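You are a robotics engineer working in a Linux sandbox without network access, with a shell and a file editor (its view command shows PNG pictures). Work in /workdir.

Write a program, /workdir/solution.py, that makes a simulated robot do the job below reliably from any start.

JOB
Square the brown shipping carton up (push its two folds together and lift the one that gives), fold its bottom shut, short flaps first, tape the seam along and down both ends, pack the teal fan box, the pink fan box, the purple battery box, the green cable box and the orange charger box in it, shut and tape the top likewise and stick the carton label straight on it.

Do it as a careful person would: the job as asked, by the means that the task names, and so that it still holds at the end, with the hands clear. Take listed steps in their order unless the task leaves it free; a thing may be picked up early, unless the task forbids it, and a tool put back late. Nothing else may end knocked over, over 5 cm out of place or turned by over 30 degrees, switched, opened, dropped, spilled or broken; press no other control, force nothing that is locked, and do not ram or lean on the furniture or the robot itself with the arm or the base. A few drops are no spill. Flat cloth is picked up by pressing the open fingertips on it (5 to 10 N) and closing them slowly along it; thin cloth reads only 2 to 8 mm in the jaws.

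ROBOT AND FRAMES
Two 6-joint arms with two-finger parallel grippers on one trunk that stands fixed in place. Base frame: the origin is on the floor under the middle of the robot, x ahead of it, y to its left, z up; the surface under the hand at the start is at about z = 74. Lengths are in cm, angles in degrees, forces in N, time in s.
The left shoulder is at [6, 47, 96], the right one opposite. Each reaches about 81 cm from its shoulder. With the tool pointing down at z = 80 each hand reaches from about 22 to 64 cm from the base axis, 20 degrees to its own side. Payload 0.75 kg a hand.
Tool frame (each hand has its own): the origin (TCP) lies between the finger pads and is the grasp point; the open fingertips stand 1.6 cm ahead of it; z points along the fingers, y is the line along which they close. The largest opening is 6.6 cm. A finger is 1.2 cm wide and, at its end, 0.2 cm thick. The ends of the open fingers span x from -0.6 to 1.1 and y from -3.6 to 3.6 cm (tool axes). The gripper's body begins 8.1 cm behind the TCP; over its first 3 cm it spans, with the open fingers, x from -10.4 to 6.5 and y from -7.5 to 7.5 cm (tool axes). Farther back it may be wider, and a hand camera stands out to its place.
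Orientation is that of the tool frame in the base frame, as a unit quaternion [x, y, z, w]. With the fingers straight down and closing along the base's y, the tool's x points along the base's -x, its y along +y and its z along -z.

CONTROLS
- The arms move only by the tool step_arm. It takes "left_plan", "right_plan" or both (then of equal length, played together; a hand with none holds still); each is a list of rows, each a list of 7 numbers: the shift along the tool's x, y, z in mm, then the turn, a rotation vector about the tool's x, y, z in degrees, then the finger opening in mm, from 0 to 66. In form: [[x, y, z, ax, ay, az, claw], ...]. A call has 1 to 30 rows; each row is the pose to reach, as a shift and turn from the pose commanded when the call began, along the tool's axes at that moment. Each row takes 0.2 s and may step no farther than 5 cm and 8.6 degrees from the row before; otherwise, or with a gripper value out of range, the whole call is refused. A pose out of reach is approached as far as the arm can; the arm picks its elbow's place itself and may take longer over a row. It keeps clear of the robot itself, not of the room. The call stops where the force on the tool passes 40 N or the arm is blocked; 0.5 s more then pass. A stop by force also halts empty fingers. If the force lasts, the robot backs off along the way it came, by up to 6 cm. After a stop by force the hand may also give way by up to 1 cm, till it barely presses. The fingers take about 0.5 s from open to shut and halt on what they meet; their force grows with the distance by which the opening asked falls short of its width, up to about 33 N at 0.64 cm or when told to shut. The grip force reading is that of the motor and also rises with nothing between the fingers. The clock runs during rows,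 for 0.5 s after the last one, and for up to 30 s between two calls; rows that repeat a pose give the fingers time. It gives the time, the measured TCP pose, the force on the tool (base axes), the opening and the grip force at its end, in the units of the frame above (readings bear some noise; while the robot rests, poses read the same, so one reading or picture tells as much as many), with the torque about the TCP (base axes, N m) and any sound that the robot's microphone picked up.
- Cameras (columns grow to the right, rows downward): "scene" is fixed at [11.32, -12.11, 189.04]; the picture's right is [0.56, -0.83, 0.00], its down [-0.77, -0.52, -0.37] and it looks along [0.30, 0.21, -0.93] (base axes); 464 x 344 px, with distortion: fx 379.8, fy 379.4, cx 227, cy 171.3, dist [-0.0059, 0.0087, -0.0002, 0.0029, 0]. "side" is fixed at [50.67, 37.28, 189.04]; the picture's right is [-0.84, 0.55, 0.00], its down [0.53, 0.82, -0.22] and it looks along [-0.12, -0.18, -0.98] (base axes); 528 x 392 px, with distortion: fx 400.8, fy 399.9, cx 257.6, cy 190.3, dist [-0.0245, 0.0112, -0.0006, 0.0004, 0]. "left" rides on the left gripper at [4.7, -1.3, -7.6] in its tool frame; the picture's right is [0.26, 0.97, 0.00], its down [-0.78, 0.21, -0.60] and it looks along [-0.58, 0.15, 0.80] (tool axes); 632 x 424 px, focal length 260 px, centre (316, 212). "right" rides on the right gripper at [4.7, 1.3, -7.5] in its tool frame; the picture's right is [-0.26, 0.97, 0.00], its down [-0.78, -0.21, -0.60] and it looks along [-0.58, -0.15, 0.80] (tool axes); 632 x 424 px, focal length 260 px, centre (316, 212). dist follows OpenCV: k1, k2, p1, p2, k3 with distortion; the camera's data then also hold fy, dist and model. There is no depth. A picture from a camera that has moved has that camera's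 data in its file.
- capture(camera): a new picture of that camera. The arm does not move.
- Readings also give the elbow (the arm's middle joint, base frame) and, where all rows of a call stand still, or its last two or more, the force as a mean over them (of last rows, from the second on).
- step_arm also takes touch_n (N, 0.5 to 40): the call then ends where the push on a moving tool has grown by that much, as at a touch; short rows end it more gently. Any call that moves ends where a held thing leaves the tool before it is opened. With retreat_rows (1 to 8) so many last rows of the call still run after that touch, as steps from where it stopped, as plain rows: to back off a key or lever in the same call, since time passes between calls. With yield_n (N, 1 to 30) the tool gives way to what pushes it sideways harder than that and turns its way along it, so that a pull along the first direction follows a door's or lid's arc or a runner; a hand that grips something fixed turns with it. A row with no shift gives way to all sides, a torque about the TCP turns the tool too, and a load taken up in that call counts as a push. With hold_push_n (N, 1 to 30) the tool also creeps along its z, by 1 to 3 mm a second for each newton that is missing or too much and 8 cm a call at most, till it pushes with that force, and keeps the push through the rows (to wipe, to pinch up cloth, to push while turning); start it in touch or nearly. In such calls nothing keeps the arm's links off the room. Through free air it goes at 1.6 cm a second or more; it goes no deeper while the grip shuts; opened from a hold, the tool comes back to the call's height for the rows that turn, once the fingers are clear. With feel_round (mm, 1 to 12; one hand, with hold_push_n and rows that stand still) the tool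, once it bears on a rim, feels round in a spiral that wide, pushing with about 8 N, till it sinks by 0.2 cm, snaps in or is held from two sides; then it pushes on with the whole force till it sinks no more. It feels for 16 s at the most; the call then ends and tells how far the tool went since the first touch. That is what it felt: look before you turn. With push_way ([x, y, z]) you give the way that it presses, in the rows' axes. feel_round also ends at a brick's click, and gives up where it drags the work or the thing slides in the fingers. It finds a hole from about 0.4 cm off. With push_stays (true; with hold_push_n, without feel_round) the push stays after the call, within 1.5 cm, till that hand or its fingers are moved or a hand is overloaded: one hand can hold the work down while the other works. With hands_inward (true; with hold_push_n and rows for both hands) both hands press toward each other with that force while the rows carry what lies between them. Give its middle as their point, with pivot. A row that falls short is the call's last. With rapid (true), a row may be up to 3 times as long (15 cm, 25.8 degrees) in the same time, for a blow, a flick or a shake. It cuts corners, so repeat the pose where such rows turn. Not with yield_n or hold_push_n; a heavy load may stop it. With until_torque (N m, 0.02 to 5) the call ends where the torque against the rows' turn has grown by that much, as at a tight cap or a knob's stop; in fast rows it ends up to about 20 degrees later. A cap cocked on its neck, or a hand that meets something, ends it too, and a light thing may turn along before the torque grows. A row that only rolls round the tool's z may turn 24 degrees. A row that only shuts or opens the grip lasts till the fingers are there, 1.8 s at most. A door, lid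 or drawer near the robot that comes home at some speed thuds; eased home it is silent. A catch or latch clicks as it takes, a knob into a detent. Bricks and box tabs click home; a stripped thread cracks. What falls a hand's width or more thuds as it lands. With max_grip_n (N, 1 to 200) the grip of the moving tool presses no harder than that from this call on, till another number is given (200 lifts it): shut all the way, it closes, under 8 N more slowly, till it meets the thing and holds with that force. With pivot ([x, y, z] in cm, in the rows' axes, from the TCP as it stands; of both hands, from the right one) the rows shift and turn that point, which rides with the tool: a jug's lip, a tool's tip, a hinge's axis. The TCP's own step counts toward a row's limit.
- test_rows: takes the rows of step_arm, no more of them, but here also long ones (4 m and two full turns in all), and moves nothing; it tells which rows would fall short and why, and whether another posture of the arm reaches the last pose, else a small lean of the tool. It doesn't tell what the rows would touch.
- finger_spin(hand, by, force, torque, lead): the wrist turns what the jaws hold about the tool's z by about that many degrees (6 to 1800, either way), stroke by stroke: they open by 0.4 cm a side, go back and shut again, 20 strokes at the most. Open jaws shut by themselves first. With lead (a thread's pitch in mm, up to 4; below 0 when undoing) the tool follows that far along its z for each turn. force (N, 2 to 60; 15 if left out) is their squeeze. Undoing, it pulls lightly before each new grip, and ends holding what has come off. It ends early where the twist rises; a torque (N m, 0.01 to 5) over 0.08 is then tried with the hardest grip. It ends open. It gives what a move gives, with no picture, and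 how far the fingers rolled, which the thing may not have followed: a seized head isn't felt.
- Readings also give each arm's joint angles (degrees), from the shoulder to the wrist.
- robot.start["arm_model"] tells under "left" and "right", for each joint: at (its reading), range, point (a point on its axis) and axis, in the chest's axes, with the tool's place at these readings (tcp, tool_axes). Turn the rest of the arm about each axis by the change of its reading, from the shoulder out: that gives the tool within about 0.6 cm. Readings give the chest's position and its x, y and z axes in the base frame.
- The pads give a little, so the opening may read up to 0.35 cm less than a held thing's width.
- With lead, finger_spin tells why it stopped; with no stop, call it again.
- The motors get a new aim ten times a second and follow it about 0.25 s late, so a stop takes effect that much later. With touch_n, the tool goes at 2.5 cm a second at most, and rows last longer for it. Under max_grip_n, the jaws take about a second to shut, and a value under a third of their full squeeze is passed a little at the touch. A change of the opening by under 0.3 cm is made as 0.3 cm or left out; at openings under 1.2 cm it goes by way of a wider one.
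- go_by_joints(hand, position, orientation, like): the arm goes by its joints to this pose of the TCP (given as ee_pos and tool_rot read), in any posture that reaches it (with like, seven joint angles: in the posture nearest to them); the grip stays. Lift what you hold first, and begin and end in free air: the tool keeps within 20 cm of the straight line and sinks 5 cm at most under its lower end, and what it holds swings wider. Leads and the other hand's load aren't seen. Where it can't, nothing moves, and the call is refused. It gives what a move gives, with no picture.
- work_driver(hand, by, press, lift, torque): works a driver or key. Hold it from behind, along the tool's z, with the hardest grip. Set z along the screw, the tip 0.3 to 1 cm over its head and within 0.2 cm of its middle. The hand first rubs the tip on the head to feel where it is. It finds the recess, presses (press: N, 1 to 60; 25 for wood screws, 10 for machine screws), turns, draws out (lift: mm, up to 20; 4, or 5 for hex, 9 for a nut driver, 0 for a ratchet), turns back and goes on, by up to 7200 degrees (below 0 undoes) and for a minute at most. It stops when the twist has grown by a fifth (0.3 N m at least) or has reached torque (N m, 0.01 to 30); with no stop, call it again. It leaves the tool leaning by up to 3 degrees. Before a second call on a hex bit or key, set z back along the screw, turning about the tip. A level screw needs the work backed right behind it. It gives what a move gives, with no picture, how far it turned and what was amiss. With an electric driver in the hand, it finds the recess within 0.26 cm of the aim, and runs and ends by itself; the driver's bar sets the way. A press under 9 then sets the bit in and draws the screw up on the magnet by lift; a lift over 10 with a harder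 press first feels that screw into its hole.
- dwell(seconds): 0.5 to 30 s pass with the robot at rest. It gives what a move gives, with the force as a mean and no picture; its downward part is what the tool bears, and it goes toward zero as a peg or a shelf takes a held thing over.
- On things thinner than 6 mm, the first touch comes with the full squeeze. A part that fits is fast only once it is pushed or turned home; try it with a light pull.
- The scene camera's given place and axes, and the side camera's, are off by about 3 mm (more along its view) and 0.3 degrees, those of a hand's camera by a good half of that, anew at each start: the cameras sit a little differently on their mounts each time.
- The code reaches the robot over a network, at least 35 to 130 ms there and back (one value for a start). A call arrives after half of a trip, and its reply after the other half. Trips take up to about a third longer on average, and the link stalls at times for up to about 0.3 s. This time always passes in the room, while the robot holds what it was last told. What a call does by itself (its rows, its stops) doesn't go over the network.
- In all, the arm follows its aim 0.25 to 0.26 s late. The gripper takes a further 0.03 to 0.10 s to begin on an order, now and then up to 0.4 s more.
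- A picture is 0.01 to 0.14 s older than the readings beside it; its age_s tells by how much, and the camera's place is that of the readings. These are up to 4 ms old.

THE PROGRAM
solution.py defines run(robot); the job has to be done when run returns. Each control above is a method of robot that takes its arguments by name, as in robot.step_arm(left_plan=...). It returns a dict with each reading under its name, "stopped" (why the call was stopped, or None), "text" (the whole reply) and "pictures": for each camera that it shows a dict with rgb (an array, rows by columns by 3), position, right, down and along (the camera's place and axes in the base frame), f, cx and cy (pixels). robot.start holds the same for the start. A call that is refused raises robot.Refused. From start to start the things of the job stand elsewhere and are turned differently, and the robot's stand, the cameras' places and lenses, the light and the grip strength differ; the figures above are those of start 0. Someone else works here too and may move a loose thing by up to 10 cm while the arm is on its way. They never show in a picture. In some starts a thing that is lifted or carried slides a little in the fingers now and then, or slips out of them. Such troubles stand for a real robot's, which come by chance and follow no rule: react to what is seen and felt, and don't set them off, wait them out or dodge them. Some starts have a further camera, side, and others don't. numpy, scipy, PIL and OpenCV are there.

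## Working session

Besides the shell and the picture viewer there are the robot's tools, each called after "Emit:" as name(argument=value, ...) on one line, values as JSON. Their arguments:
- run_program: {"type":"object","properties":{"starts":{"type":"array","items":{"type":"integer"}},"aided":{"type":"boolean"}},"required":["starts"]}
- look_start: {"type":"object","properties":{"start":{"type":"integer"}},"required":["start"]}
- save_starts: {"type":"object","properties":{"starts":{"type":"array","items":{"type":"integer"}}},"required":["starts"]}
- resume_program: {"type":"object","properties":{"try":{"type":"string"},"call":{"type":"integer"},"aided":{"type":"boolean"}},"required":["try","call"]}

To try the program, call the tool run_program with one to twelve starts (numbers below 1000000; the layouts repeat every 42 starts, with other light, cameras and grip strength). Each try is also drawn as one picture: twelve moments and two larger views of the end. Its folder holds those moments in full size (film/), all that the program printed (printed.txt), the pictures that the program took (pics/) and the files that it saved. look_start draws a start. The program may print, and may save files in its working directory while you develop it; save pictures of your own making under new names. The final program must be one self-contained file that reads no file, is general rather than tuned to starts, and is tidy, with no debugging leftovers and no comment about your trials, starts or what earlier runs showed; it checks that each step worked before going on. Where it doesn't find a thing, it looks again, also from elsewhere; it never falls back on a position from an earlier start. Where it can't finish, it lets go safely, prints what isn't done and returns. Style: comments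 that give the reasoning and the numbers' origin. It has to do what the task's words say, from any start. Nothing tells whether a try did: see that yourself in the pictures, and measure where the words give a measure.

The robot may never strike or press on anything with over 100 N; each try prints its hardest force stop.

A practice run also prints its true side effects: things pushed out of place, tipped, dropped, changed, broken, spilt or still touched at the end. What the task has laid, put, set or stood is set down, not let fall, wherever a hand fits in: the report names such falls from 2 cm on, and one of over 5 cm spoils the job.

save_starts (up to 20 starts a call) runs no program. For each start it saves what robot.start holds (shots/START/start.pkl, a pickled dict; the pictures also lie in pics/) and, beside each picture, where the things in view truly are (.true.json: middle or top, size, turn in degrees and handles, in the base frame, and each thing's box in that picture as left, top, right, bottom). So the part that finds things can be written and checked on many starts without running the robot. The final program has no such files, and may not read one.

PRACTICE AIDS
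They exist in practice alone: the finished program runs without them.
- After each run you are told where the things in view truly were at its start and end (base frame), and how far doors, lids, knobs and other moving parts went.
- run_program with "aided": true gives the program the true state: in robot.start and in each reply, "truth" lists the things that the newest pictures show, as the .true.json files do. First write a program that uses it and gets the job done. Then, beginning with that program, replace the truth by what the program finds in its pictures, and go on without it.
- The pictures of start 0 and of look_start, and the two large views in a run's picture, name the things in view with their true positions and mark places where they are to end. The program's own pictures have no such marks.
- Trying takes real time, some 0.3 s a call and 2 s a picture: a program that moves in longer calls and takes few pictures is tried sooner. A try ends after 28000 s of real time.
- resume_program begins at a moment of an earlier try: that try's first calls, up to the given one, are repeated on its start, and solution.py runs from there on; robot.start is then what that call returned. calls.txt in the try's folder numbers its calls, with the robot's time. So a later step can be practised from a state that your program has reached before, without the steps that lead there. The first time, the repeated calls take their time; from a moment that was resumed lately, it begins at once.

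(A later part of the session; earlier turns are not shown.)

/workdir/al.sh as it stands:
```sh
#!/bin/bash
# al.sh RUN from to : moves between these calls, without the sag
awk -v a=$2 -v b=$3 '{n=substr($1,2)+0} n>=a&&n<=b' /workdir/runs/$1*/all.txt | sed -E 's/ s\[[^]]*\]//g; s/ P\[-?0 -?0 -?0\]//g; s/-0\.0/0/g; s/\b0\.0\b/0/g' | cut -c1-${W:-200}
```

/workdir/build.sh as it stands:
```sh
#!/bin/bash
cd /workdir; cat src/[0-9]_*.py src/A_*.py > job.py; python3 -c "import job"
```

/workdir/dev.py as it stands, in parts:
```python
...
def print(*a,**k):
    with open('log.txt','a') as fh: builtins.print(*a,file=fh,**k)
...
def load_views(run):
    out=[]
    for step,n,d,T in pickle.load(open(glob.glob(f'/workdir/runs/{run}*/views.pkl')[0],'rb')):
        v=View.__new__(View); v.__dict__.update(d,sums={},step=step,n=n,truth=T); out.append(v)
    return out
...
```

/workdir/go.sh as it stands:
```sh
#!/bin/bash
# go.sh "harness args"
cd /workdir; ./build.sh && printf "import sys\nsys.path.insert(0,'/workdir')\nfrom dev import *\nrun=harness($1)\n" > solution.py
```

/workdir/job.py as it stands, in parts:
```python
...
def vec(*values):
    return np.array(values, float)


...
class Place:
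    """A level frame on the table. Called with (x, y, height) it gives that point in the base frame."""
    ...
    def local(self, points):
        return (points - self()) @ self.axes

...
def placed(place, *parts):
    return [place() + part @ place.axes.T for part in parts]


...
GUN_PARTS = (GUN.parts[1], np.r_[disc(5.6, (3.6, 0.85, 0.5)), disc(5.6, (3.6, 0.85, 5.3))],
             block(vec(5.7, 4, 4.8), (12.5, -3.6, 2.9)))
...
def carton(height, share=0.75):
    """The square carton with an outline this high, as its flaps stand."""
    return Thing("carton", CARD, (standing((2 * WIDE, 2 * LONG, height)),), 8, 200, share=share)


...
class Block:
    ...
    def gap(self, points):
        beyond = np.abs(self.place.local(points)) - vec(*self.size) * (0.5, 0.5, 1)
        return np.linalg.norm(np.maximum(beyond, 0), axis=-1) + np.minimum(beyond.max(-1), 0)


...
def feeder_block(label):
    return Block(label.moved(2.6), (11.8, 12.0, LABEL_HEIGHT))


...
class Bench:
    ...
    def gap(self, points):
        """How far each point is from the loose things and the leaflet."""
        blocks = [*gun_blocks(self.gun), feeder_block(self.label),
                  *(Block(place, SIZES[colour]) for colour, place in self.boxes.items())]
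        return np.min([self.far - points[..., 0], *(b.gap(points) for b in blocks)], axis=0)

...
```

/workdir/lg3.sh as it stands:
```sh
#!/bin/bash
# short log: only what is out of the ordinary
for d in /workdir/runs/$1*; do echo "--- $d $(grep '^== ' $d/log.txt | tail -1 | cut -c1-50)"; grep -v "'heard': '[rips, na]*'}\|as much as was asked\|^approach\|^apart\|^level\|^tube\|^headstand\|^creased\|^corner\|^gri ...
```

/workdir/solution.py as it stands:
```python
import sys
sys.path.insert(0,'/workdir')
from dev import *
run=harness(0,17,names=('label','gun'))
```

```bash
cd /workdir; W=170 ./lg3.sh 157 | awk '/^---/{n=0} n++<16 || /^taped/'; grep -h '^inside' runs/157_*/log.txt | awk '{a[$2]=a[$2]" "$3} END{for(k in a) print k,a[k]}'
```

```text
--- /workdir/runs/157_start1 == 17 sticking the label on: call 579 t=904 cpu=1 
taped: 0 19 7 19 0 19 4 19  aims: 7 stuck (([5.1, 0.1, 0. ]), (0.4705209524349101))
--- /workdir/runs/157_start10 == 17 sticking the label on: call 1577 t=2683 cpu=
   ! 51 {'row 10 (left hand)': 'the arm was blocked (hand on something outside); the command'} [('42.3 30.4 75.9', '0 1 0'), ('36.5 -13.3 77.6', '-1 -0 -1')]
FAILED in 1 call 55 Trouble('the arm was stopped: row 10 (left hand): the arm was blocked (hand on  C[42.2 17.1 74.4]-97/1 bw175 carton[62.3 -29.8 81.5]-93/0 lw5 rw5 ['sq
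While squaring the carton, the arm was stopped: row 10 (left hand): the arm was blocked (hand on something outside).
   ! 160 {'row 3 (right hand)': 'F 40 N (the readings'} [('35.4 12.6 96.0', '-0 1 2'), ('39.7 -30.1 97.1', '-9 -3 2')]
While putting the tape gun back, the arm was stopped: row 3 (right hand): F 40 N (the readings are from after the stop).
back None
tumbled [ 27.7 -51.7  76.9  18.9   0.7   4.2] (-0.5, 0, 0, 90)
   ! 268 {'row 8 (right hand)': 'SLIP'} [('36.0 17.3 96.0', '-2 0 1'), ('43.3 -30.7 103.4', '-1 -1 -1')]
While putting the tape gun back, the arm was stopped: row 8 (right hand): SLIP.
back None
tumbled [ 23.5 -36.4  77.5  16.9 -22.3 272.9] (-0.5, 0, -15, 65)
While putting the tape gun back, the fingers missed the tape gun.
back None
tumbled [ 23.5 -36.4  77.5  16.6 -22.5 272.8] (-0.5, 0, -15, 65)
While putting the tape gun back, the fingers missed the tape gun.
taped: 0 19 7 19 0 0 16 19 5 19  aims: 9 stuck (([4.6, 0.7, 0. ]), (1.2020059071313653))
--- /workdir/runs/157_start16 == 17 sticking the label on: call 593 t=924 cpu=1 
   ! 240 {'row 12 (right hand)': 'F 40 N (the readings'} [('36.0 18.0 95.8', '2 0 -1'), ('35.0 -9.9 95.9', '1 1 -1')]
FAILED in 7 call 244 Trouble('the arm was stopped: row 12 (right hand): the force on the tool passed C[38.1 4.4 74.2]87/0 btf-1 carton[61.8 -26.8 81.5]-96/0 gun[39.7 -24.
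While turning it upright, the arm was stopped: row 12 (right hand): F 40 N (the readings are from after the stop).
While packing the teal box, the fingers missed the teal box.
taped: 0 19 7 19 0 19 5 19  aims: 8 stuck (([5. , 0.3, 0. ]), (-2.060279705532537))
--- /workdir/runs/157_start18 == 17 sticking the label on: call 605 t=993 cpu=1 
   ! 80 {'right hand out of reach, approached as f': 'row 1 (row 1: the arm is stretched; short by 0.0 cm and 3.0 '} [('40.9 17.2 98.8', '0 -0 2'), ('41.4 -8.2 100.5', '-
taped: 0 14 19 5 19 0 19 7 19  aims: 8 stuck (([ 4.7, -0.1,  0. ]), (0.6536895772508586))
--- /workdir/runs/157_start19 == 17 sticking the label on: call 567 t=883 cpu=1 
taped: 0 19 4 19 0 19 7 19  aims: 8 stuck (([ 4.8, -0. ,  0. ]), (0.45506108459596817)
--- /workdir/runs/157_start20 == 17 sticking the label on: call 563 t=898 cpu=1 
taped: 0 19 5 19 0 19 7 19  aims: 8 stuck (([4.8, 0.2, 0. ]), (0.289725304432622))
--- /workdir/runs/157_start22 == 17 sticking the label on: call 591 t=938 cpu=1 
While packing the orange box, the box does not go into its place.
taped: 0 19 7 19 0 19 7 19  aims: 4 stuck (([4.5, 0.1, 0. ]), (-0.3479765937229047))
--- /workdir/runs/157_start23 == 17 sticking the label on: call 595 t=921 cpu=1 
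   ! 326 {'row 5 (left hand)': 'SLIP'} [('34.3 33.3 84.6', '0 0 0'), ('28.2 -21.0 108.7', '0 -0 0')]
While packing the purple box, the arm was stopped: row 5 (left hand): SLIP.
taped: 0 19 5 19 0 19 7 19  aims: 8 stuck (([4.8, 0.5, 0. ]), (0.5450083117529942))
--- /workdir/runs/157_start24 == 6 taping the bottom to the other end: call 224 
FAILED in 7 call 246 Trouble('the left hand does not reach [26. 21. 90.]') C[35.2 6.1 74.2]78/0 carton[49.5 -39.0 81.5]-90/0 ['turn_upright:1319', 'choose_dip:1218', '<ge
While turning it upright, the left hand does not reach [26. 21. 90.].
FAILED in 7 call 261 Trouble('the left hand does not reach [26. 21. 90.]') C[35.2 6.1 74.2]78/0 carton[49.5 -39.0 81.5]-90/0 ['turn_upright:1319', 'choose_dip:1218', '<ge
While turning it upright, the left hand does not reach [26. 21. 90.].
FAILED in 7 call 276 Trouble('the left hand does not reach [26. 21. 90.]') C[35.2 6.1 74.2]78/0 carton[49.5 -39.0 81.5]-90/0 ['turn_upright:1319', 'choose_dip:1218', '<ge
While turning it upright, the left hand does not reach [26. 21. 90.].
GAVE UP
taped: 0 19 5 19  aims: 4 
--- /workdir/runs/157_start25 == 17 sticking the label on: call 570 t=914 cpu=1 
taped: 0 19 5 19 0 19 7 19  aims: 6 stuck (([4.4, 0. , 0. ]), (0.27794845068018503))
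--- /workdir/runs/157_start26 == 17 sticking the label on: call 579 t=889 cpu=1 
taped: 0 19 7 19 0 19 5 19  aims: 8 stuck (([5.3, 0.3, 0. ]), (0.1948808935480031))
--- /workdir/runs/157_start8 == 17 sticking the label on: call 598 t=968 cpu=1 
taped: 0 19 7 19 0 19 4 19  aims: 7 stuck (([4.7, 0.4, 0. ]), (0.1694507831154226))
orange  29 7 7 8 15 7 13 6 20 43 47 36 49 43 48 42 39 47
purple  17 0 19 20 18 19 20 16 0 18 18 17 20
pink  79 49 77 70 80 73 69 72 75 80 71
green  19 17 19 22 17 16 19 19 20 18 17
teal  58 68 0 58 52 61 63 56 66 59 58 64
```

```bash
cd /workdir; grep -v "'heard': '[rips, na]*'}\|as much as was asked\|^apart\|^level\|^corner\|^strip\|^aim" runs/157_start10/log.txt | sed 's/np.float64//g; s/the force on the tool passed its limit at/F/g; s/; the commanded pose is now the[ a-z]*//; s/stopped in row/row/g; s/the held thing left the tool/SLIP/g; s/While putting the tape gun back, /GB /' | cut -c1-190 | awk '{k=substr($0,1,22); if(c[k]++<3) print}' | head -120
```

```text
== 0 finding the things: call 26 t=34 cpu=4 carton 39.8 6.6 -11 | C[42.1 15.3 74.2]-102/0 bw178 carton[62.3 -29.8 81.5]-93/0 gun[40.2 -30.2 76.9]21/0 roller[52.2 -25.6 69.3]11 lw2 rw2
roomiest [39.9  6.6 -5.6] 0 4.1
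roomiest [39.9  6.7 -7.1] -1.5 0.0
   ! 51 {'row 10 (left hand)': 'the arm was blocked (hand on something outside); the command'} [('42.3 30.4 75.9', '0 1 0'), ('36.5 -13.3 77.6', '-1 -0 -1')]
FAILED in 1 call 55 Trouble('the arm was stopped: row 10 (left hand): the arm was blocked (hand on  C[42.2 17.1 74.4]-97/1 bw175 carton[62.3 -29.8 81.5]-93/0 lw5 rw5 ['square:1194', 'open_fl
While squaring the carton, the arm was stopped: row 10 (left hand): the arm was blocked (hand on something outside).
roomiest [40.6  8.2 -6.5] -1.5 0.0
tube [40.8  3.8 -4.8 90.4]
== 1 squaring the carton: call 101 t=161 cpu=7 carton 40.8 3.8 -5 | C[41.1 3.6 74.2]-95/0 carton[62.3 -29.8 81.5]-93/0 gun[40.2 -30.2 76.9]21/0 roller[52.2 -25.6 69.3]11
tube [40.8  3.8 -4.8 90.4]
headstand 104914.20467834208 74345.98723240248
== 2 standing it bottom up: call 114 t=184 cpu=1 carton 33.8 3.7 1 | C[25.1 3.9 88.1]-89/90 bbf-2 carton[62.3 -29.8 81.5]-93/0 rbf1
creased Place(x=(33.86447226473296), y=(3.7640678553922378), yaw=(1.0917424089345218)) Place(x=(33.96616070176816), y=(3.7365702776160408), yaw=(1.2442091621716003))
== 3 folding the bottom shut: call 133 t=232 cpu=1 carton 34.0 3.7 1 | C[25.5 4.1 88.1]-85/90 carton[62.3 -29.8 81.5]-93/0
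taped 0.0 [-1  1  0  0  0  0  0 -1  0  0 -1  0  0  0  0  0  5  0 -2  0  1  0  0  1]
approach tape gun [ 40.  -30.1  20.8] [ 40.  -30.2  20.8]
   ! 160 {'row 3 (right hand)': 'F 40 N (the readings'} [('35.4 12.6 96.0', '-0 1 2'), ('39.7 -30.1 97.1', '-9 -3 2')]
GB the arm was stopped: row 3 (right hand): F 40 N (the readings are from after the stop).
back None
tumbled [ 27.7 -51.7  76.9  18.9   0.7   4.2] (-0.5, 0, 0, 90)
back (array([-0.5, -0.1,  0. ]), (-0.4347004592084147))
taped 18.8 [35 35 34 33 33 32 32 32 31 31 30 32 30 32 31 32 34 43 36 34 33 34 35 35]
== 4 taping the bottom to one end: call 204 t=346 cpu=11 carton 34.2 5.5 4 | C[25.4 4.4 88.1]-86/90 btf-1 carton[62.3 -29.8 81.5]-93/0
== 5 turning the carton round: call 236 t=386 cpu=1 carton 33.7 4.3 -1 | C[43.4 4.1 88.1]89/90 carton[62.3 -29.8 81.5]-93/0
taped 7.2 [31 31 31 32 31 32 32 32 31  3  0 -1 -1 -2 -1  0  3  1  1  1  1  0  1  2]
approach tape gun [ 40.  -30.1  20.8] [ 39.5 -30.4  20.3]
   ! 268 {'row 8 (right hand)': 'SLIP'} [('36.0 17.3 96.0', '-2 0 1'), ('43.3 -30.7 103.4', '-1 -1 -1')]
GB the arm was stopped: row 8 (right hand): SLIP.
back None
tumbled [ 23.5 -36.4  77.5  16.9 -22.3 272.9] (-0.5, 0, -15, 65)
GB the fingers missed the tape gun.
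back None
tumbled [ 23.5 -36.4  77.5  16.6 -22.5 272.8] (-0.5, 0, -15, 65)
GB the fingers missed the tape gun.
tumbled [ 23.5 -36.3  77.5  16.4 -22.4 272.9] (-0.5, 0, -15, 65)
GB the fingers missed the tape gun.
tumbled [ 23.5 -36.1  77.5  15.7 -22.4 271.8] (-0.5, 0, -15, 65)
tumbled [ 23.6 -36.1  77.5  15.7 -22.5 271.7] (-0.5, 0, -15, 65)
FAILED in 6 call 402 Trouble('the tape gun cannot be put back') C[43.4 4.1 88.1]89/90 carton[62.3 -29.8 81.5]-93/0 ftf1 gun[32.3 -33.7 78.9]16/91 roller[45.9 -29.8 73.9]-0 ['<lambda>:2111', 
While taping the bottom to the other end, the tape gun cannot be put back.
tumbled [ 23.6 -36.2  77.5  15.9 -22.5 271.7] (-0.5, 0, -15, 65)
tumbled [ 23.6 -35.8  77.5  14.  -22.3 271.3] (-0.5, 0, -15, 65)
tumbled [ 23.7 -35.7  77.5  13.7 -22.2 271.5] (-0.5, 0, -15, 65)
tumbled [ 23.7 -35.4  77.5  12.5 -22.3 271.4] (-0.5, 0, -15, 65)
tumbled [ 23.7 -35.4  77.5  12.7 -22.5 271.2] (-0.5, 0, -15, 65)
tumbled [ 23.9 -35.6  77.5  13.5 -22.3 271.4] (-0.5, 0, -15, 65)
While letting go, the tape gun cannot be put back.
taped 18.8 [32 31 32 32 31 32 31 32 32 31 31 32 31 32 32 31 29 36 38 36 36 37 37 36]
== 6 taping the bottom to the other end: call 570 t=1007 cpu=134 carton 33.9 4.9 -1 | C[43.5 4.7 88.1]90/90 bbf88 carton[62.3 -29.8 81.5]-93/0
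side {'up': np.float32(0.7821927), 'far': np.float32(0.4229741), 'down': np.float32(0.388831)}
side {'up': np.float32(0.42950663), 'far': np.float32(0.7733784), 'down': np.float32(0.39197472)}
side {'up': np.float32(0.42730778), 'far': np.float32(0.416118), 'down': np.float32(0.75675166)}
== 7 turning it upright: call 600 t=1052 cpu=1 carton 38.7 4.1 -0 | C[29.9 4.2 79.8]90/92 carton[62.3 -29.8 81.5]-93/0 ftf1 gun[32.8 -33.1 78.9]9/90 roller[46.7 -30.9 73.9]0 rtf1
approach teal box [60.3 32.5  0.1] [60.3 32.7 -0.3]
grip teal Place(x=(60.30159106753225), y=(32.66365911783915), yaw=(-0.3414983715067592)) 90 0
inside teal 68
== 8 packing the teal box: call 624 t=1084 cpu=0 carton 38.9 4.4 -0 | C[30.0 4.1 79.8]90/92 carton[62.3 -29.8 81.5]-93/0 ftf1 rtf1
approach pink box [54.4 42.8 11.5] [54.4 42.6 10.8]
grip pink Place(x=(54.416280456632215), y=(42.618093598358875), yaw=(10.774917475100722)) 90 0
inside pink 49
== 9 packing the pink box: call 645 t=1114 cpu=0 carton 39.0 4.3 -0 | C[30.0 4.1 79.8]90/92 carton[62.3 -29.8 81.5]-93/0 ftf1 rtf1
approach purple box [ 24.9  44.6 -85.1] [ 24.8  44.6 -84.7]
grip purple Place(x=(24.788890666923493), y=(44.621885710498844), yaw=(95.28557627952199)) 75 7
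   ! 655 {'row 5 (left hand)': 'SLIP'} [('24.6 43.7 84.7', '0 1 0'), ('28.1 -20.3 109.3', '1 0 -0')]
While packing the purple box, the arm was stopped: row 5 (left hand): SLIP.
inside purple 0
approach purple box [ 24.8  44.6 -84.7] [ 24.5  44.6 -83.7]
grip purple Place(x=(24.486348369124297), y=(44.5941942285225), yaw=(96.32264425775077)) 75 7
inside purple 19
== 10 packing the purple box: call 681 t=1172 cpu=1 carton 39.0 4.3 -0 | C[30.0 4.1 79.8]90/92 carton[62.3 -29.8 81.5]-93/0 ftf1 rtf1
approach green box [32.9 41.2 40.5] [33.  41.2 41.8]
grip green Place(x=(32.95957898072769), y=(41.20029904670071), yaw=(41.806407229040815)) 75 0
inside green 17
== 11 packing the green box: call 706 t=1211 cpu=1 carton 39.0 4.3 -0 | C[30.0 4.1 79.8]90/92 carton[62.3 -29.8 81.5]-93/0 ftf1 rtf1
approach orange box [45.8 54.4 -3.5] [45.7 54.2 -5.1]
grip orange Place(x=(45.69553250606441), y=(54.20728058884996), yaw=(-5.07924958341188)) 113 0
While packing the orange box, the box does not go into its place.
While packing the orange box, the box does not go into its place.
While packing the orange box, the box does not go into its place.
FAILED in 12 call 812 Trouble('it does not get into the carton') C[29.9 4.0 79.2]90/90 carton[62.3 -29.8 81.5]-93/0 ftf1 gun[32.8 -33.1 78.9]9/90 roller[46.7 -30.9 73.9]0 rtf1 ['<lambda>:211
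tumbled [ 23.8 -34.5  77.5   8.8 -22.3 271.7] (-0.5, 0, -15, 65)
tumbled [ 23.9 -34.7  77.5   9.8 -22.3 271.5] (-0.5, 0, -15, 65)
tumbled [ 23.9 -34.7  77.5  10.1 -22.3 271.4] (-0.5, 0, -15, 65)
tumbled [ 23.9 -34.3  77.5   8.6 -22.2 271.5] (-0.5, 0, -15, 65)
tumbled [ 24.  -34.6  77.5   9.5 -22.2 271.7] (-0.5, 0, -15, 65)
tumbled [ 24.  -34.5  77.5   9.5 -22.2 271.4] (-0.5, 0, -15, 65)
While letting go, the tape gun cannot be put back.
approach orange box [45.7 54.2 -5.1] [44.9 54.  -4.7]
grip orange Place(x=(44.86892978802232), y=(53.95942350010041), yaw=(-4.653130335534954)) 113 0
   ! 975 {'row 1 (left hand)': 'SLIP'} [('48.2 52.9 100.8', '-0 0 -2'), ('28.3 -20.0 109.2', '1 2 1')]
inside orange 7
approach orange box [44.9 54.  -4.7] [49.5 60.6 58.3]
grip orange Place(x=(49.18503134299327), y=(60.79552348470323), yaw=(242.288123302103)) 120 0
inside orange 7
inside orange 8
inside orange 15
inside orange 7
inside orange 13
FAILED in 12 call 1056 Trouble('it does not get into the carton') C[29.9 4.0 79.2]90/90 carton[62.3 -29.8 81.5]-93/0 ftf1 rtf1 ['<lambda>:2113', 'pack:1958']
tumbled [ 24.1 -34.4  77.5   9.1 -22.2 271.5] (-0.5, 0, -15, 65)
tumbled [ 24.1 -34.3  77.5   8.6 -22.2 271.4] (-0.5, 0, -15, 65)
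tumbled [ 24.1 -34.1  77.5   7.8 -22.2 271.5] (-0.5, 0, -15, 65)
tumbled [ 24.1 -33.7  77.5   6.2 -22.2 271.1] (-0.5, 0, -15, 65)
tumbled [ 24.1 -33.8  77.5   6.6 -22.1 271.5] (-0.5, 0, -15, 65)
tumbled [ 24.1 -33.2  77.5   4.2 -22.2 270.9] (-0.5, 0, 0, 65)
   ! 1205 {'row 4 (right hand)': 'F 40 N (the readings'} [('37.4 7.7 105.0', '0 -0 -0'), ('41.0 -31.5 97.4', '0 -0 -7')]
GB the arm was stopped: row 4 (right hand): F 40 N (the readings are from after the stop).
While letting go, the tape gun cannot be put back.
inside orange 6
inside orange 20
== 12 packing the orange box: call 1238 t=2143 cpu=148 carton 38.8 4.2 0 | C[29.9 4.0 79.2]90/90 carton[62.3 -29.8 81.5]-93/0 ftf1 rtf1
creased Place(x=(38.70248066510616), y=(4.037453951701906), yaw=(-0.09565462299811145)) Place(x=(38.645519251974285), y=(4.030279802804682), yaw=(-0.32076300269481806))
== 13 folding the top shut: call 1265 t=2201 cpu=1 carton 38.6 4.0 -0 | C[30.0 4.3 79.2]91/90 btf90 carton[62.3 -29.8 81.5]-93/0 ftf90 ltf90 rtf90
taped 0.0 [ 0  0  0  0  0  0  0  0  0  0  0  0  0  0  0  1  5  1 -1  0  1  0  8 34]
approach tape gun [ 40.  -30.1  20.8]
approach tape gun [ 43.9 -31.3  19.8] [ 41.2 -26.7  35.4]
approach tape gun [ 41.2 -26.7  35.4]
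approach tape gun [ 43.8 -31.4  19.9] [ 41.2 -26.6  35.5]
approach tape gun [ 41.2 -26.6  35.5]
While taping, the tape gun is not found from near by.
```

```bash
cd /workdir; ls runs/157_start10/; ./al.sh 157_start10 150 162 | cut -c1-200; ./al.sh 157_start10 280 296 | cut -c1-200;  ./al.sh 157_start10 712 745 | cut -c1-160
```

```text
all.txt
calls.txt
ck1.pkl
ck10.pkl
ck11.pkl
ck12.pkl
ck13.pkl
ck14.pkl
ck15.pkl
ck16.pkl
ck17.pkl
ck18.pkl
ck2.pkl
ck3.pkl
ck4.pkl
ck5.pkl
ck6.pkl
ck7.pkl
ck8.pkl
ck9.pkl
fail1056.png
fail402.png
fail55.png
fail812.png
film
film.png
log.txt
pics
printed.txt
solution.py
views.pkl
#150 roll:1735 R p[34.6 -9.8 93.4] e[0 -0.7 -0.3] P[0 -1 -8] F[3 2 4] o2.29
#151 roll:1735 R p[35.6 -11.8 94.6] e[0.1 -0.7 -0.3] P[0 -2 -1] F[1 1 -3] o2.21
#152 roll:1735 R p[35.3 -10.7 92.8] e[-0.1 -0.1 0.1] P[0 0 -1] F[1 -1 -1] o2.21
#153 roll:1735 R p[35.0 -8.5 92.3] e[0 -0.4 0.2] P[-0 6 -3] F[0 -8 1] o2.29
#154 roll:1735 R p[35.3 -8.5 88.0] e[0.2 -0.3 0.1] P[-0 6 -3] F[2 -9 2] o2.29
#155 roll:1735 R p[35.5 -10.8 87.8] e[0.1 -0.1 0.4] P[-0 3 -2] F[-4 -7 -2] o2.29
#156 roll:1735 R p[35.9 -17.5 87.2] e[-0.2 0 -0.2] F[5 2 -2] o2.29
#157 return_gun:1679 R p[35.9 -17.5 87.2] e[-0.2 0 0] F[-4 -2 -7] o2.26
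#158 put_gun:1584 R p[45.9 -30.2 105.4] e[0.2 -0.3 0] F[-6 -3 -7] o2.26
#159 put_gun:1585 R p[40.4 -29.9 98.3] e[-0.1 2.0 2.4] F[-23 -3 24] o2.21
#160 put_gun:1587 R p[40.5 -29.5 95.6] e[0 0 0] F[-9 -3 2] o2.24
#161 push_again:357 L p[37.4 11.2 93.9] e[0.4 -0.1 0.4] P[-0 -0 -12] F[-1 1 17] o6.58
#162 return_gun:1682 R p[41.0 -29.4 96.1] e[0.4 0.1 0.5] F[-2 -1 -2] o5.64
#280 sweep:906 R p[55.6 -1.8 74.4] e[-0.4 0.2 0.4] F[-8 -4 -2] o6.60
#282 sweep:906 R p[44.3 -15.7 73.7] e[0.3 0.3 -0.3] F[5 5 2] o6.60
#284 sweep:906 R p[27.4 -19.8 74.2] e[0.4 0.2 0.2] F[1 3 1] o6.60
#289 fetch_gun:1643 R p[26.4 -35.5 107.5] e[0 0 0] F[2 2 2] o5.59
#290 fetch_gun:1644 R p[25.0 -34.7 82.4] e[-0.1 -0.2 -0.2] F[-2 -2 1] o5.59
#291 touch:346 R p[23.1 -36.5 77.4] e[0 0 0] F[-2 -1 0] o5.59
#292 touch:346 R p[23.0 -36.5 77.4] e[0 0 0] F[1 -1 0] o5.59
#293 push_again:357 L p[38.0 15.8 93.8] e[0.6 0.1 0.4] P[0 0 -12] F[1 2 22] o6.60
#294 fetch_gun:1646 R p[22.8 -36.7 77.5] e[-0.2 -0.1 0.1] F[-1 -0 1] o3.69
#295 push_again:357 L p[38.0 15.8 93.9] e[0.6 0.1 0.5] P[0 0 -12] F[1 4 22] o6.58
#296 return_gun:1682 R p[22.8 -36.7 77.5] e[-0.2 -0.1 0.1] F[-2 -1 1] o5.59
#715 touch:346 L p[48.5 54.0 76.5] e[0.3 0.1 0.2] F[1 -0 1] o5.69
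#716 pick:1899 L p[48.4 54.0 76.4] e[0.2 0 0.1] F[0 -0 5] o4.03
#717 lift:894 L p[48.2 54.1 98.6] e[0 0.1 -0.5] F[1 0 -2] o4.03
#721 stow:1915 L p[38.9 8.0 96.2] e[-0.2 -0.2 0.1] F[-6 6 -3] o4.03
#722 stow:1916 L p[39.4 10.2 84.7] e[0.3 0.1 0.6] F[0 0 1] o4.03
#723 stow:1918 L p[40.1 9.4 80.4] e[1.0 -0.7 2.8] F[-1 2 28] o4.11
#724 stow:1921 L p[38.9 10.2 82.0] e[-0.1 0 -0.6] F[-1 -1 -4] o4.11
#725 stow:1918 L p[39.8 9.8 80.3] e[1.4 -0.3 2.7] F[0 6 31] o4.16
#726 stow:1921 L p[38.2 10.3 82.0] e[-0.2 0.2 -0.6] F[0 -1 -3] o4.16
#727 stow:1918 L p[40.5 10.1 80.2] e[0.9 0 2.6] F[-4 7 28] o4.16
#728 stow:1921 L p[39.6 10.5 81.9] e[0 0.3 -0.7] F[1 -0 -4] o4.16
#729 stow:1918 L p[40.2 9.8 80.3] e[1.2 -0.3 2.7] F[-2 6 30] o4.16
#730 stow:1921 L p[38.8 10.3 81.9] e[-0.2 0.2 -0.7] F[0 0 -4] o4.16
#731 lift:894 L p[38.9 10.1 95.2] e[-0.1 0 -0.8] F[-4 3 -3] o4.16
#732 lift:894 L p[39.2 10.3 96.0] e[0.2 0.2 0] F[2 -2 -2] o4.16
#736 stow:1915 L p[38.8 8.0 96.6] e[-0.2 -0.2 0.5] F[-6 7 -4] o4.16
#737 stow:1916 L p[39.3 10.1 84.5] e[0.3 -0.1 0.4] F[0 -1 1] o4.16
#738 stow:1918 L p[40.3 9.9 80.1] e[1.3 -0.2 2.4] F[-0 2 30] o4.21
#739 stow:1921 L p[38.6 10.4 81.7] e[-0.3 0.3 -0.9] F[1 -0 -4] o4.21
#740 stow:1918 L p[39.8 9.8 80.1] e[1.4 -0.4 2.5] F[-2 6 31] o4.21
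#741 stow:1921 L p[38.1 10.4 81.7] e[-0.2 0.3 -0.9] F[2 -1 -4] o4.21
#742 stow:1918 L p[40.4 10.0 80.0] e[0.9 -0.1 2.4] F[-4 6 29] o4.21
#743 stow:1921 L p[39.4 10.5 81.7] e[-0.2 0.4 -0.9] F[0 0 -4] o4.21
#744 stow:1918 L p[40.0 9.9 80.0] e[1.1 -0.2 2.4] F[-1 4 25] o4.21
#745 stow:1921 L p[38.6 10.4 81.7] e[-0.4 0.3 -0.9] F[0 0 -4] o4.21
```

View /workdir/runs/157_start10/fail812.png

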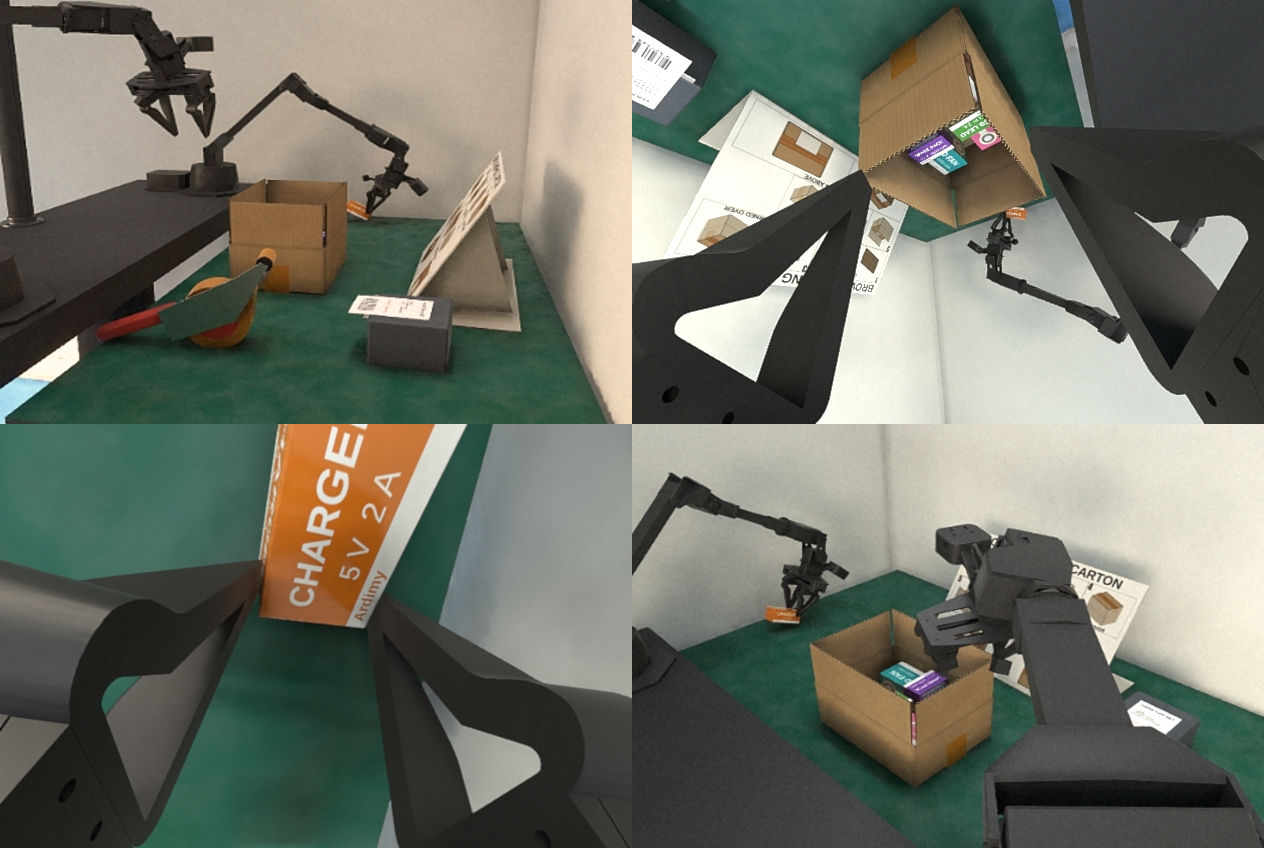

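```bash
cd /workdir; cat > t_v.py <<'E'
from dev import *
ims=[]
for r,steps in (('157_start10',(9,11,12)),('157_start22',(9,11,12))):
    V=load_views(r)
    for s in steps:
        v=[v for v in V if v.step==s][-1]
        ims.append(Image.fromarray(v.rgb).crop((120,0,520,300)))
W=Image.new('RGB',(1200,600))
for j,im in enumerate(ims): W.paste(im,(j%3*400,j//3*300))
W.save('tmp/v.png')
for r in ('157_start10','157_start22','157_start1','157_start8','157_start16'):
    V=load_views(r); v=[v for v in V if v.step==11][-1]
    import builtins
    J=pickle.load(open(f'runs/{r}/ck12.pkl','rb'))
    builtins.print(r,[(t['name'].split()[0],np.round(J.carton.local(vec(*t.get('centre',t.get('top')))),1).tolist(),round(t['yaw']-J.carton.yaw),t.get('tilt')) for t in v.truth if 'box' in t['name']])
E
python3 t_v.py; grep -n "orange" runs/157_start22/log.txt | cut -c1-150; awk '/stow|pick/' runs/157_start22/all.txt | tail -32 | cut -c1-110
```

```text
157_start10 [('teal', [6.1, 0.5, 4.1], 91, 2), ('pink', [-3.9, -0.5, 4.4], -91, 2), ('purple', [5.2, -1.0, 8.6], -179, 2), ('green', [-3.8, -0.8, 8.9], 2, 2), ('orange', [6.8, 49.9, 1.7], 175, 0)]
157_start22 [('teal', [5.9, -0.1, 4.0], -88, 0), ('pink', [-4.6, -0.2, 4.0], -90, 0), ('purple', [5.0, -0.8, 8.5], 181, 0), ('green', [-4.6, -1.0, 8.5], 0, 0), ('orange', [-6.7, 41.9, 1.7], 2, 0)]
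157_start1 [('teal', [4.0, -0.6, 4.0], -89, 0), ('pink', [-7.7, -0.7, 4.1], 91, 0), ('purple', [2.9, -1.4, 8.5], 0, 0), ('green', [-6.8, -1.4, 8.6], -1, 0), ('orange', [-4.8, 30.1, 1.7], 159, 0)]
157_start8 [('teal', [5.9, 0.7, 4.0], 92, 0), ('pink', [-5.7, 0.0, 4.0], -89, 0), ('purple', [4.7, -0.6, 8.5], 1, 0), ('green', [-4.5, -0.8, 8.5], -179, 0), ('orange', [-7.7, 50.4, 1.7], -94, 0)]
157_start16 [('teal', [5.8, -0.3, 4.0], -89, 0), ('pink', [-5.9, -0.5, 4.1], 91, 0), ('purple', [4.7, -1.1, 8.5], 0, 0), ('green', [-5.0, -1.2, 8.6], -1, 0), ('orange', [-3.3, 30.3, 1.7], 159, 0)]
66:approach orange box [31.3 46.6  2.4] [31.3 46.5  1.7]
67:grip orange Place(x=np.float64(31.327553795410243), y=np.float64(46.524617504535634), yaw=np.float64(1.7352596835676053)) 120 0
68:While packing the orange box, the box does not go into its place.
69:inside orange 43
70:== 12 packing the orange box: call 399 t=624 cpu=1 carton 37.4 4.4 -1 | C[28.8 4.3 79.2]88/90 btf-1 carton[49.5 -39.0 81.5]-90/0 ftf1
#341 pick:1896 L p[26.2 36.6 77.9] e[0.1 -0.2 0.1] P[0 0 0] F[1 -0 3] o5.50 s[0.3 -0.1 -0.1 0.7 0.2 -0.4]
#344 pick:1899 L p[25.8 36.0 74.7] e[0.1 -0.1 0.0] P[0 0 0] F[0 0 2] o3.81 s[0.3 0.0 -0.1 1.0 0.0 -0.7]
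#349 stow:1915 L p[37.3 5.2 96.0] e[-0.1 0.1 -0.1] P[0 0 0] F[-4 7 -2] o3.81 s[0.1 0.0 0.5 0.1 -0.0 -0.3]
#350 stow:1916 L p[34.0 3.8 89.4] e[0.4 0.0 0.0] P[0 0 0] F[-1 1 1] o3.81 s[-0.1 0.2 0.1 -0.2 -0.1 -0.1]
#351 stow:1918 L p[32.9 3.5 82.9] e[0.1 -0.3 0.1] P[0 0 0] F[2 -1 2] o3.81 s[-0.1 0.2 0.1 -0.2 -0.1 -0.1]
#352 stow:1924 L p[32.8 3.5 81.3] e[0.0 -0.3 0.2] P[0 0 0] F[1 0 5] o3.81 s[-0.1 0.2 0.1 -0.2 -0.1 -0.1]
#353 stow:1925 L p[32.8 3.6 80.9] e[-0.0 -0.2 -0.2] P[0 0 0] F[1 -2 1] o4.71 s[-0.1 0.2 0.1 -0.2 -0.1 -0.1]
#354 stow:1926 L p[33.3 3.9 82.9] e[-0.2 0.1 -0.8] P[0 0 0] F[0 -1 -3] o4.71 s[-0.1 0.2 0.1 -0.2 -0.1 -0.1]
#355 stow:1927 L p[37.4 5.0 95.3] e[-0.0 0.0 -0.8] P[0 0 0] F[1 -2 -2] o4.71 s[-0.1 1.0 -0.2 -0.1 0.2 0.0]
#362 pick:1896 L p[35.6 46.4 78.8] e[0.5 -0.2 0.3] P[0 0 0] F[1 0 1] o5.70 s[0.2 0.2 -0.0 0.7 0.0 -0.4]
#367 pick:1899 L p[34.0 46.4 76.4] e[0.2 -0.2 0.1] P[0 0 0] F[2 -0 6] o4.03 s[0.2 0.7 -0.0 0.7 -0.0 -0.4]
#372 stow:1915 L p[37.8 8.3 96.3] e[0.3 0.1 0.2] P[0 0 0] F[-5 6 -2] o4.03 s[0.1 0.9 -0.6 -0.0 0.5 -0.2]
#373 stow:1916 L p[37.8 10.4 84.7] e[0.2 0.2 0.2] P[0 0 0] F[1 -0 0] o4.03 s[-0.1 0.5 -0.3 0.0 0.3 -0.0]
#374 stow:1918 L p[38.2 9.2 80.2] e[0.7 -1.0 2.2] P[0 0 0] F[0 2 24] o4.04 s[-0.1 0.5 -0.3 0.0 0.3 -0.0]
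#375 stow:1921 L p[37.1 10.2 82.3] e[-0.5 0.0 -0.7] P[0 0 0] F[0 -1 -4] o4.05 s[-0.1 0.5 -0.3 0.0 0.3 -0.0]
#376 stow:1918 L p[37.7 9.8 80.1] e[0.7 -0.4 2.1] P[0 0 0] F[-2 6 24] o4.07 s[-0.1 0.5 -0.3 0.0 0.3 -0.0]
#377 stow:1921 L p[36.7 10.3 82.4] e[-0.3 0.1 -0.6] P[0 0 0] F[0 -0 -3] o4.07 s[-0.1 0.5 -0.3 0.0 0.3 -0.0]
#378 stow:1918 L p[39.1 10.0 80.0] e[1.0 -0.2 2.0] P[0 0 0] F[-2 4 25] o4.06 s[-0.1 0.5 -0.3 0.0 0.3 -0.0]
#379 stow:1921 L p[38.0 10.3 82.3] e[-0.2 0.2 -0.7] P[0 0 0] F[1 -1 -4] o4.07 s[-0.1 0.5 -0.3 0.0 0.3 -0.0]
#380 stow:1918 L p[38.9 9.8 80.0] e[1.3 -0.3 2.0] P[0 0 0] F[2 2 21] o4.07 s[-0.1 0.5 -0.3 0.0 0.3 -0.0]
#381 stow:1921 L p[37.1 10.2 82.4] e[-0.5 0.0 -0.6] P[0 0 0] F[-0 -1 -4] o4.07 s[-0.1 0.5 -0.3 0.0 0.3 -0.0]
#387 stow:1915 L p[37.4 8.2 96.5] e[-0.2 -0.1 0.4] P[0 0 0] F[-4 7 -3] o4.07 s[0.1 0.4 0.3 -0.1 0.0 0.1]
#388 stow:1916 L p[37.9 10.0 84.9] e[0.3 -0.3 0.4] P[0 0 0] F[1 -1 1] o4.07 s[0.0 0.6 -0.6 -0.0 0.4 0.2]
#389 stow:1918 L p[39.0 10.1 80.0] e[1.5 -0.1 2.0] P[0 0 0] F[2 3 21] o4.07 s[0.0 0.6 -0.6 -0.0 0.4 0.2]
#390 stow:1921 L p[37.3 10.5 82.3] e[-0.3 0.3 -0.7] P[0 0 0] F[1 -0 -4] o4.07 s[0.0 0.6 -0.6 -0.0 0.4 0.2]
#391 stow:1918 L p[38.0 10.1 80.1] e[1.0 -0.2 2.1] P[0 0 0] F[-1 6 24] o4.07 s[0.0 0.6 -0.6 -0.0 0.4 0.2]
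#392 stow:1921 L p[36.7 10.5 82.4] e[-0.3 0.2 -0.6] P[0 0 0] F[0 -1 -3] o4.07 s[0.0 0.6 -0.6 -0.0 0.4 0.2]
#393 stow:1918 L p[38.3 10.2 78.1] e[0.2 0.0 0.1] P[0 0 0] F[1 -1 1] o4.07 s[0.0 0.6 -0.6 -0.0 0.4 0.2]
#394 stow:1924 L p[38.4 10.2 76.9] e[0.3 0.0 0.7] P[0 0 0] F[-3 3 12] o4.07 s[0.0 0.6 -0.6 -0.0 0.4 0.2]
#395 stow:1925 L p[38.3 10.2 76.6] e[0.1 -0.0 0.4] P[0 0 0] F[-4 4 8] o4.82 s[0.0 0.6 -0.6 -0.0 0.4 0.2]
#396 stow:1926 L p[38.2 10.7 77.6] e[0.1 0.5 -0.7] P[0 0 0] F[0 -1 -4] o4.87 s[0.0 0.6 -0.6 -0.0 0.4 0.2]
#397 stow:1927 L p[37.5 8.4 95.5] e[-0.0 0.0 -0.6] P[0 0 0] F[0 -1 -3] o4.87 s[0.1 1.0 -0.4 -0.3 0.3 -0.0]
```

View /workdir/tmp/v.png

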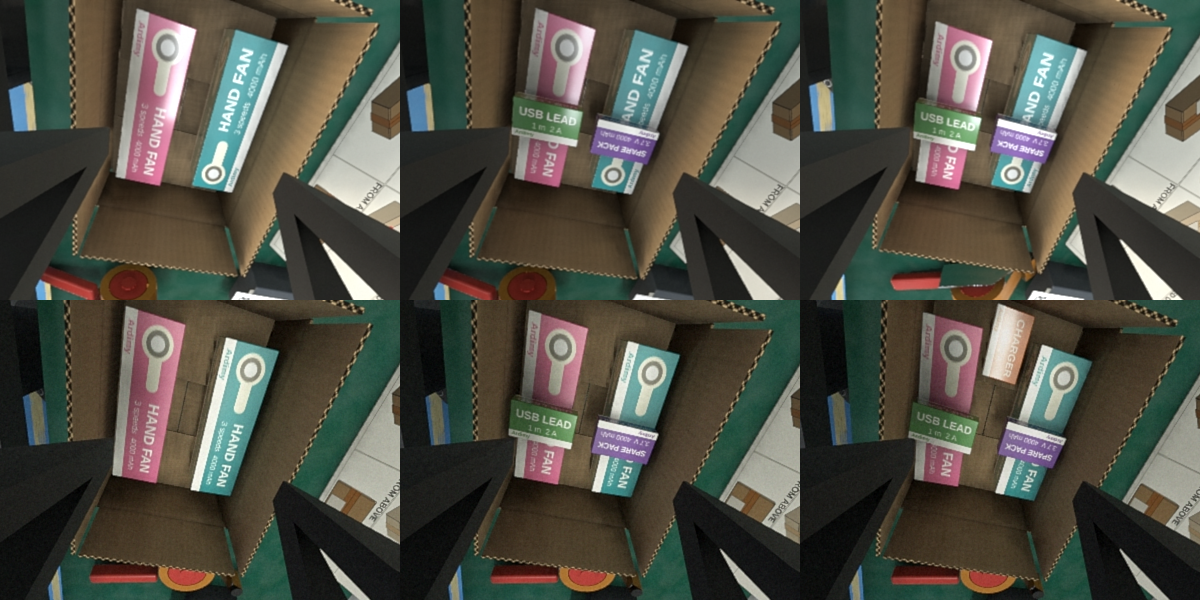

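```bash
cd /workdir; grep -A4 "== 6" runs/157_start24/log.txt | cut -c1-170; ./al.sh 157_start24 226 243 | cut -c1-190; echo; grep -A9 "== 6" runs/157_start16/log.txt | cut -c1-190;  ./al.sh 157_start16 232 250 | cut -c1-190; cat > t_g.py <<'E'
from job import *
import pickle
L=pickle.load(open('tmp/layouts.pkl','rb'))
P=lambda p:Place(float(p.x),float(p.y),float(p.yaw))
out=[]
for s in range(42):
    g,l=P(L[s]['gun']),P(L[s]['label'])
    out.append((round(float(feeder_block(l).gap(np.vstack(placed(g,*GUN_PARTS))).min()),1),round(float(feeder_block(l).gap(np.vstack(placed(g,GUN_PARTS[2]))).min()),1),s))
print(sorted(out)[:20])
E
python3 t_g.py
```

```text
== 6 taping the bottom to the other end: call 224 t=364 cpu=1 carton 38.5 4.1 -1 | C[48.0 3.7 88.1]88/90 carton[49.5 -39.0 81.5]-90/0
side {'up': np.float32(0.77135885), 'far': np.float32(0.38262063), 'down': np.float32(0.3825286)}
side {'up': np.float32(0.38234442), 'far': np.float32(0.764639), 'down': np.float32(0.36045998)}
FAILED in 7 call 246 Trouble('the left hand does not reach [26. 21. 90.]') C[35.2 6.1 74.2]78/0 carton[49.5 -39.0 81.5]-90/0 ['turn_upright:1319', 'choose_dip:1218', '<ge
While turning it upright, the left hand does not reach [26. 21. 90.].
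#230 go:1291 L p[33.5 20.7 95.1] e[-0.2 -0.3 -0.1] F[1 -0 3] o6.60 R p[33.4 -13.1 94.9] e[0 -0.3 -0.3] F[0 1 2] o6.57
#231 go:1291 L p[33.8 19.8 87.2] e[0 -0.2 0] F[-2 1 3] o6.60 R p[33.3 -11.8 87.2] e[-0.2 0 0] F[-2 -2 3] o6.57
#232 go:1291 L p[33.5 16.9 87.2] e[-0.2 -0.1 0] P[-0 -18 0] F[-3 19 1] o6.58 R p[33.4 -8.7 87.4] e[-0.1 0.1 0.2] P[0 18 0] F[-1 -20 -2] o6.55
#233 go:1291 L p[33.5 17.0 90.1] e[-0.2 0 -0.1] P[-0 -18 0] F[3 19 -5] o6.58 R p[33.3 -8.6 89.8] e[-0.1 0.2 -0.4] P[0 18 0] F[2 -17 -5] o6.55
#234 go:1291 L p[37.5 16.4 90.9] e[-1.0 -0.5 -0.5] P[0 -18 0] F[-5 16 -1] o6.60 R p[38.1 -8.4 91.7] e[-0.4 0.5 0.3] P[0 18 0] F[-2 -16 5] o6.60
#235 go:1291 L p[37.8 16.1 89.4] e[-0.7 -0.8 1.0] P[0 -18 0] F[-5 14 14] o6.53 R p[39.2 -9.0 89.4] e[0.7 -0.1 1.0] P[0 18 0] F[-2 -19 10] o6.60
#236 go:1291 L p[38.6 19.8 89.1] e[0.1 -0.1 0.8] F[2 -1 5] o6.60 R p[38.5 -11.8 88.0] e[0 0.1 -0.4] F[3 2 -5] o6.57
#237 go:1291 L p[38.6 23.2 102.4] e[0.1 0.3 -0.9] F[1 -0 -4] o6.60 R p[38.6 -14.9 103.2] e[0.1 0 -0.1] F[0 0 -3] o6.57

== 6 taping the bottom to the other end: call 230 t=379 cpu=1 carton 38.8 4.2 -4 | C[48.2 3.3 88.1]85/90 btf-1 carton[61.8 -26.8 81.5]-96/0
side {'up': np.float32(0.80734324), 'far': np.float32(0.42404956), 'down': np.float32(0.44906303)}
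   ! 240 {'stopped in row 12 (right hand)': 'the force on the tool passed its limit at 40 N (the readings'} [('36.0 18.0 95.8', '2 0 -1'), ('35.0 -9.9 95.9', '1 1 -1')]
FAILED in 7 call 244 Trouble('the arm was stopped: stopped in row 12 (right hand): the force on the tool passed C[38.1 4.4 74.2]87/0 btf-1 carton[61.8 -26.8 81.5]-96/0 gun[39.7 -24.7 76.9]-6
While turning it upright, the arm was stopped: stopped in row 12 (right hand): the force on the tool passed its limit at 40 N (the readings are from after the stop); the commanded pose is no
side {'up': np.float32(0.4173806), 'far': np.float32(0.7497709), 'down': np.float32(0.43412828)}
side {'up': np.float32(0.4173806), 'far': np.float32(0.7497709), 'down': np.float32(0.43412828)}
side {'up': np.float32(0.4218844), 'far': np.float32(0.41514415), 'down': np.float32(0.7697519)}
== 7 turning it upright: call 268 t=429 cpu=2 carton 37.9 3.5 0 | C[28.8 3.5 79.2]90/90 btf-1 carton[61.8 -26.8 81.5]-96/0 ftf1 gun[39.7 -24.7 76.9]-6/0 roller[52.5 -26.0 69.3]11
approach teal box [ 59.2  23.5 -84.1] [ 58.8  23.7 -84.6]
#236 go:1291 L p[34.9 21.1 95.2] e[-0.1 -0.3 0] F[1 -0 2] o6.61 R p[32.6 -12.5 95.4] e[0 -0.2 0.2] F[1 -0 1] o6.58
#237 go:1291 L p[34.7 20.1 87.1] e[-0.2 -0.3 -0.1] F[-3 1 2] o6.61 R p[32.6 -11.3 87.0] e[0 0 -0.2] F[-1 -2 2] o6.58
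#238 go:1291 L p[34.9 17.5 87.1] e[0.1 0.1 -0.1] P[-1 -18 0] F[-1 16 2] o6.61 R p[32.3 -7.8 87.4] e[-0.6 0.5 0.2] P[1 18 0] F[-3 -16 -2] o6.61
#239 go:1291 L p[34.9 17.5 90.0] e[0.2 0.1 -0.2] P[-1 -18 0] F[6 12 -5] o6.61 R p[32.2 -7.8 90.0] e[-0.6 0.5 -0.2] P[1 18 0] F[1 -11 -5] o6.61
#240 go:1291 L p[36.2 16.7 95.5] e[0 0 0] F[2 0 -1] o6.61 R p[35.6 -8.1 95.1] e[0 0 0] F[1 1 -1] o6.58
#245 back_off:2081 L p[36.2 16.7 95.4] e[0 0.1 0] F[1 -1 -1] o6.61
#246 back_off:2083 L p[36.4 24.6 97.3] e[0.1 0.3 0.1] F[4 -1 -2] o6.61
#247 lift:894 L p[36.2 24.7 99.0] e[-0.1 0.4 -0.2] F[-0 -0 -4] o6.61
#248 back_off:2081 R p[35.6 -8.1 95.1] e[0 0 0] F[1 0 -1] o6.58
#249 back_off:2083 R p[35.5 -15.7 96.9] e[-0.4 0.1 0.1] F[4 3 -4] o6.58
#250 lift:894 R p[35.4 -15.8 99.3] e[-0.4 0 0.1] F[0 0 -3] o6.58
[(0.8, 0.8, 9), (1.0, 1.0, 17), (1.5, 1.5, 13), (1.5, 1.5, 33), (2.5, 2.5, 10), (3.0, 3.0, 26), (3.1, 3.1, 24), (3.2, 3.2, 2), (3.2, 3.2, 5), (3.2, 3.2, 8), (3.2, 3.2, 36), (3.2, 3.2, 40), (3.3, 3.3, 3), (3.3, 3.3, 4), (3.3, 3.3, 12), (3.3, 3.3, 22), (3.3, 3.3, 35), (3.3, 3.3, 38), (3.3, 3.4, 34), (3.4, 3.4, 41)]
```

```bash
cd /workdir; ./go.sh "7,7,ckpt='157_start24',peek=(7,),retry=False,size=26"
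```

```text
(no output)
```

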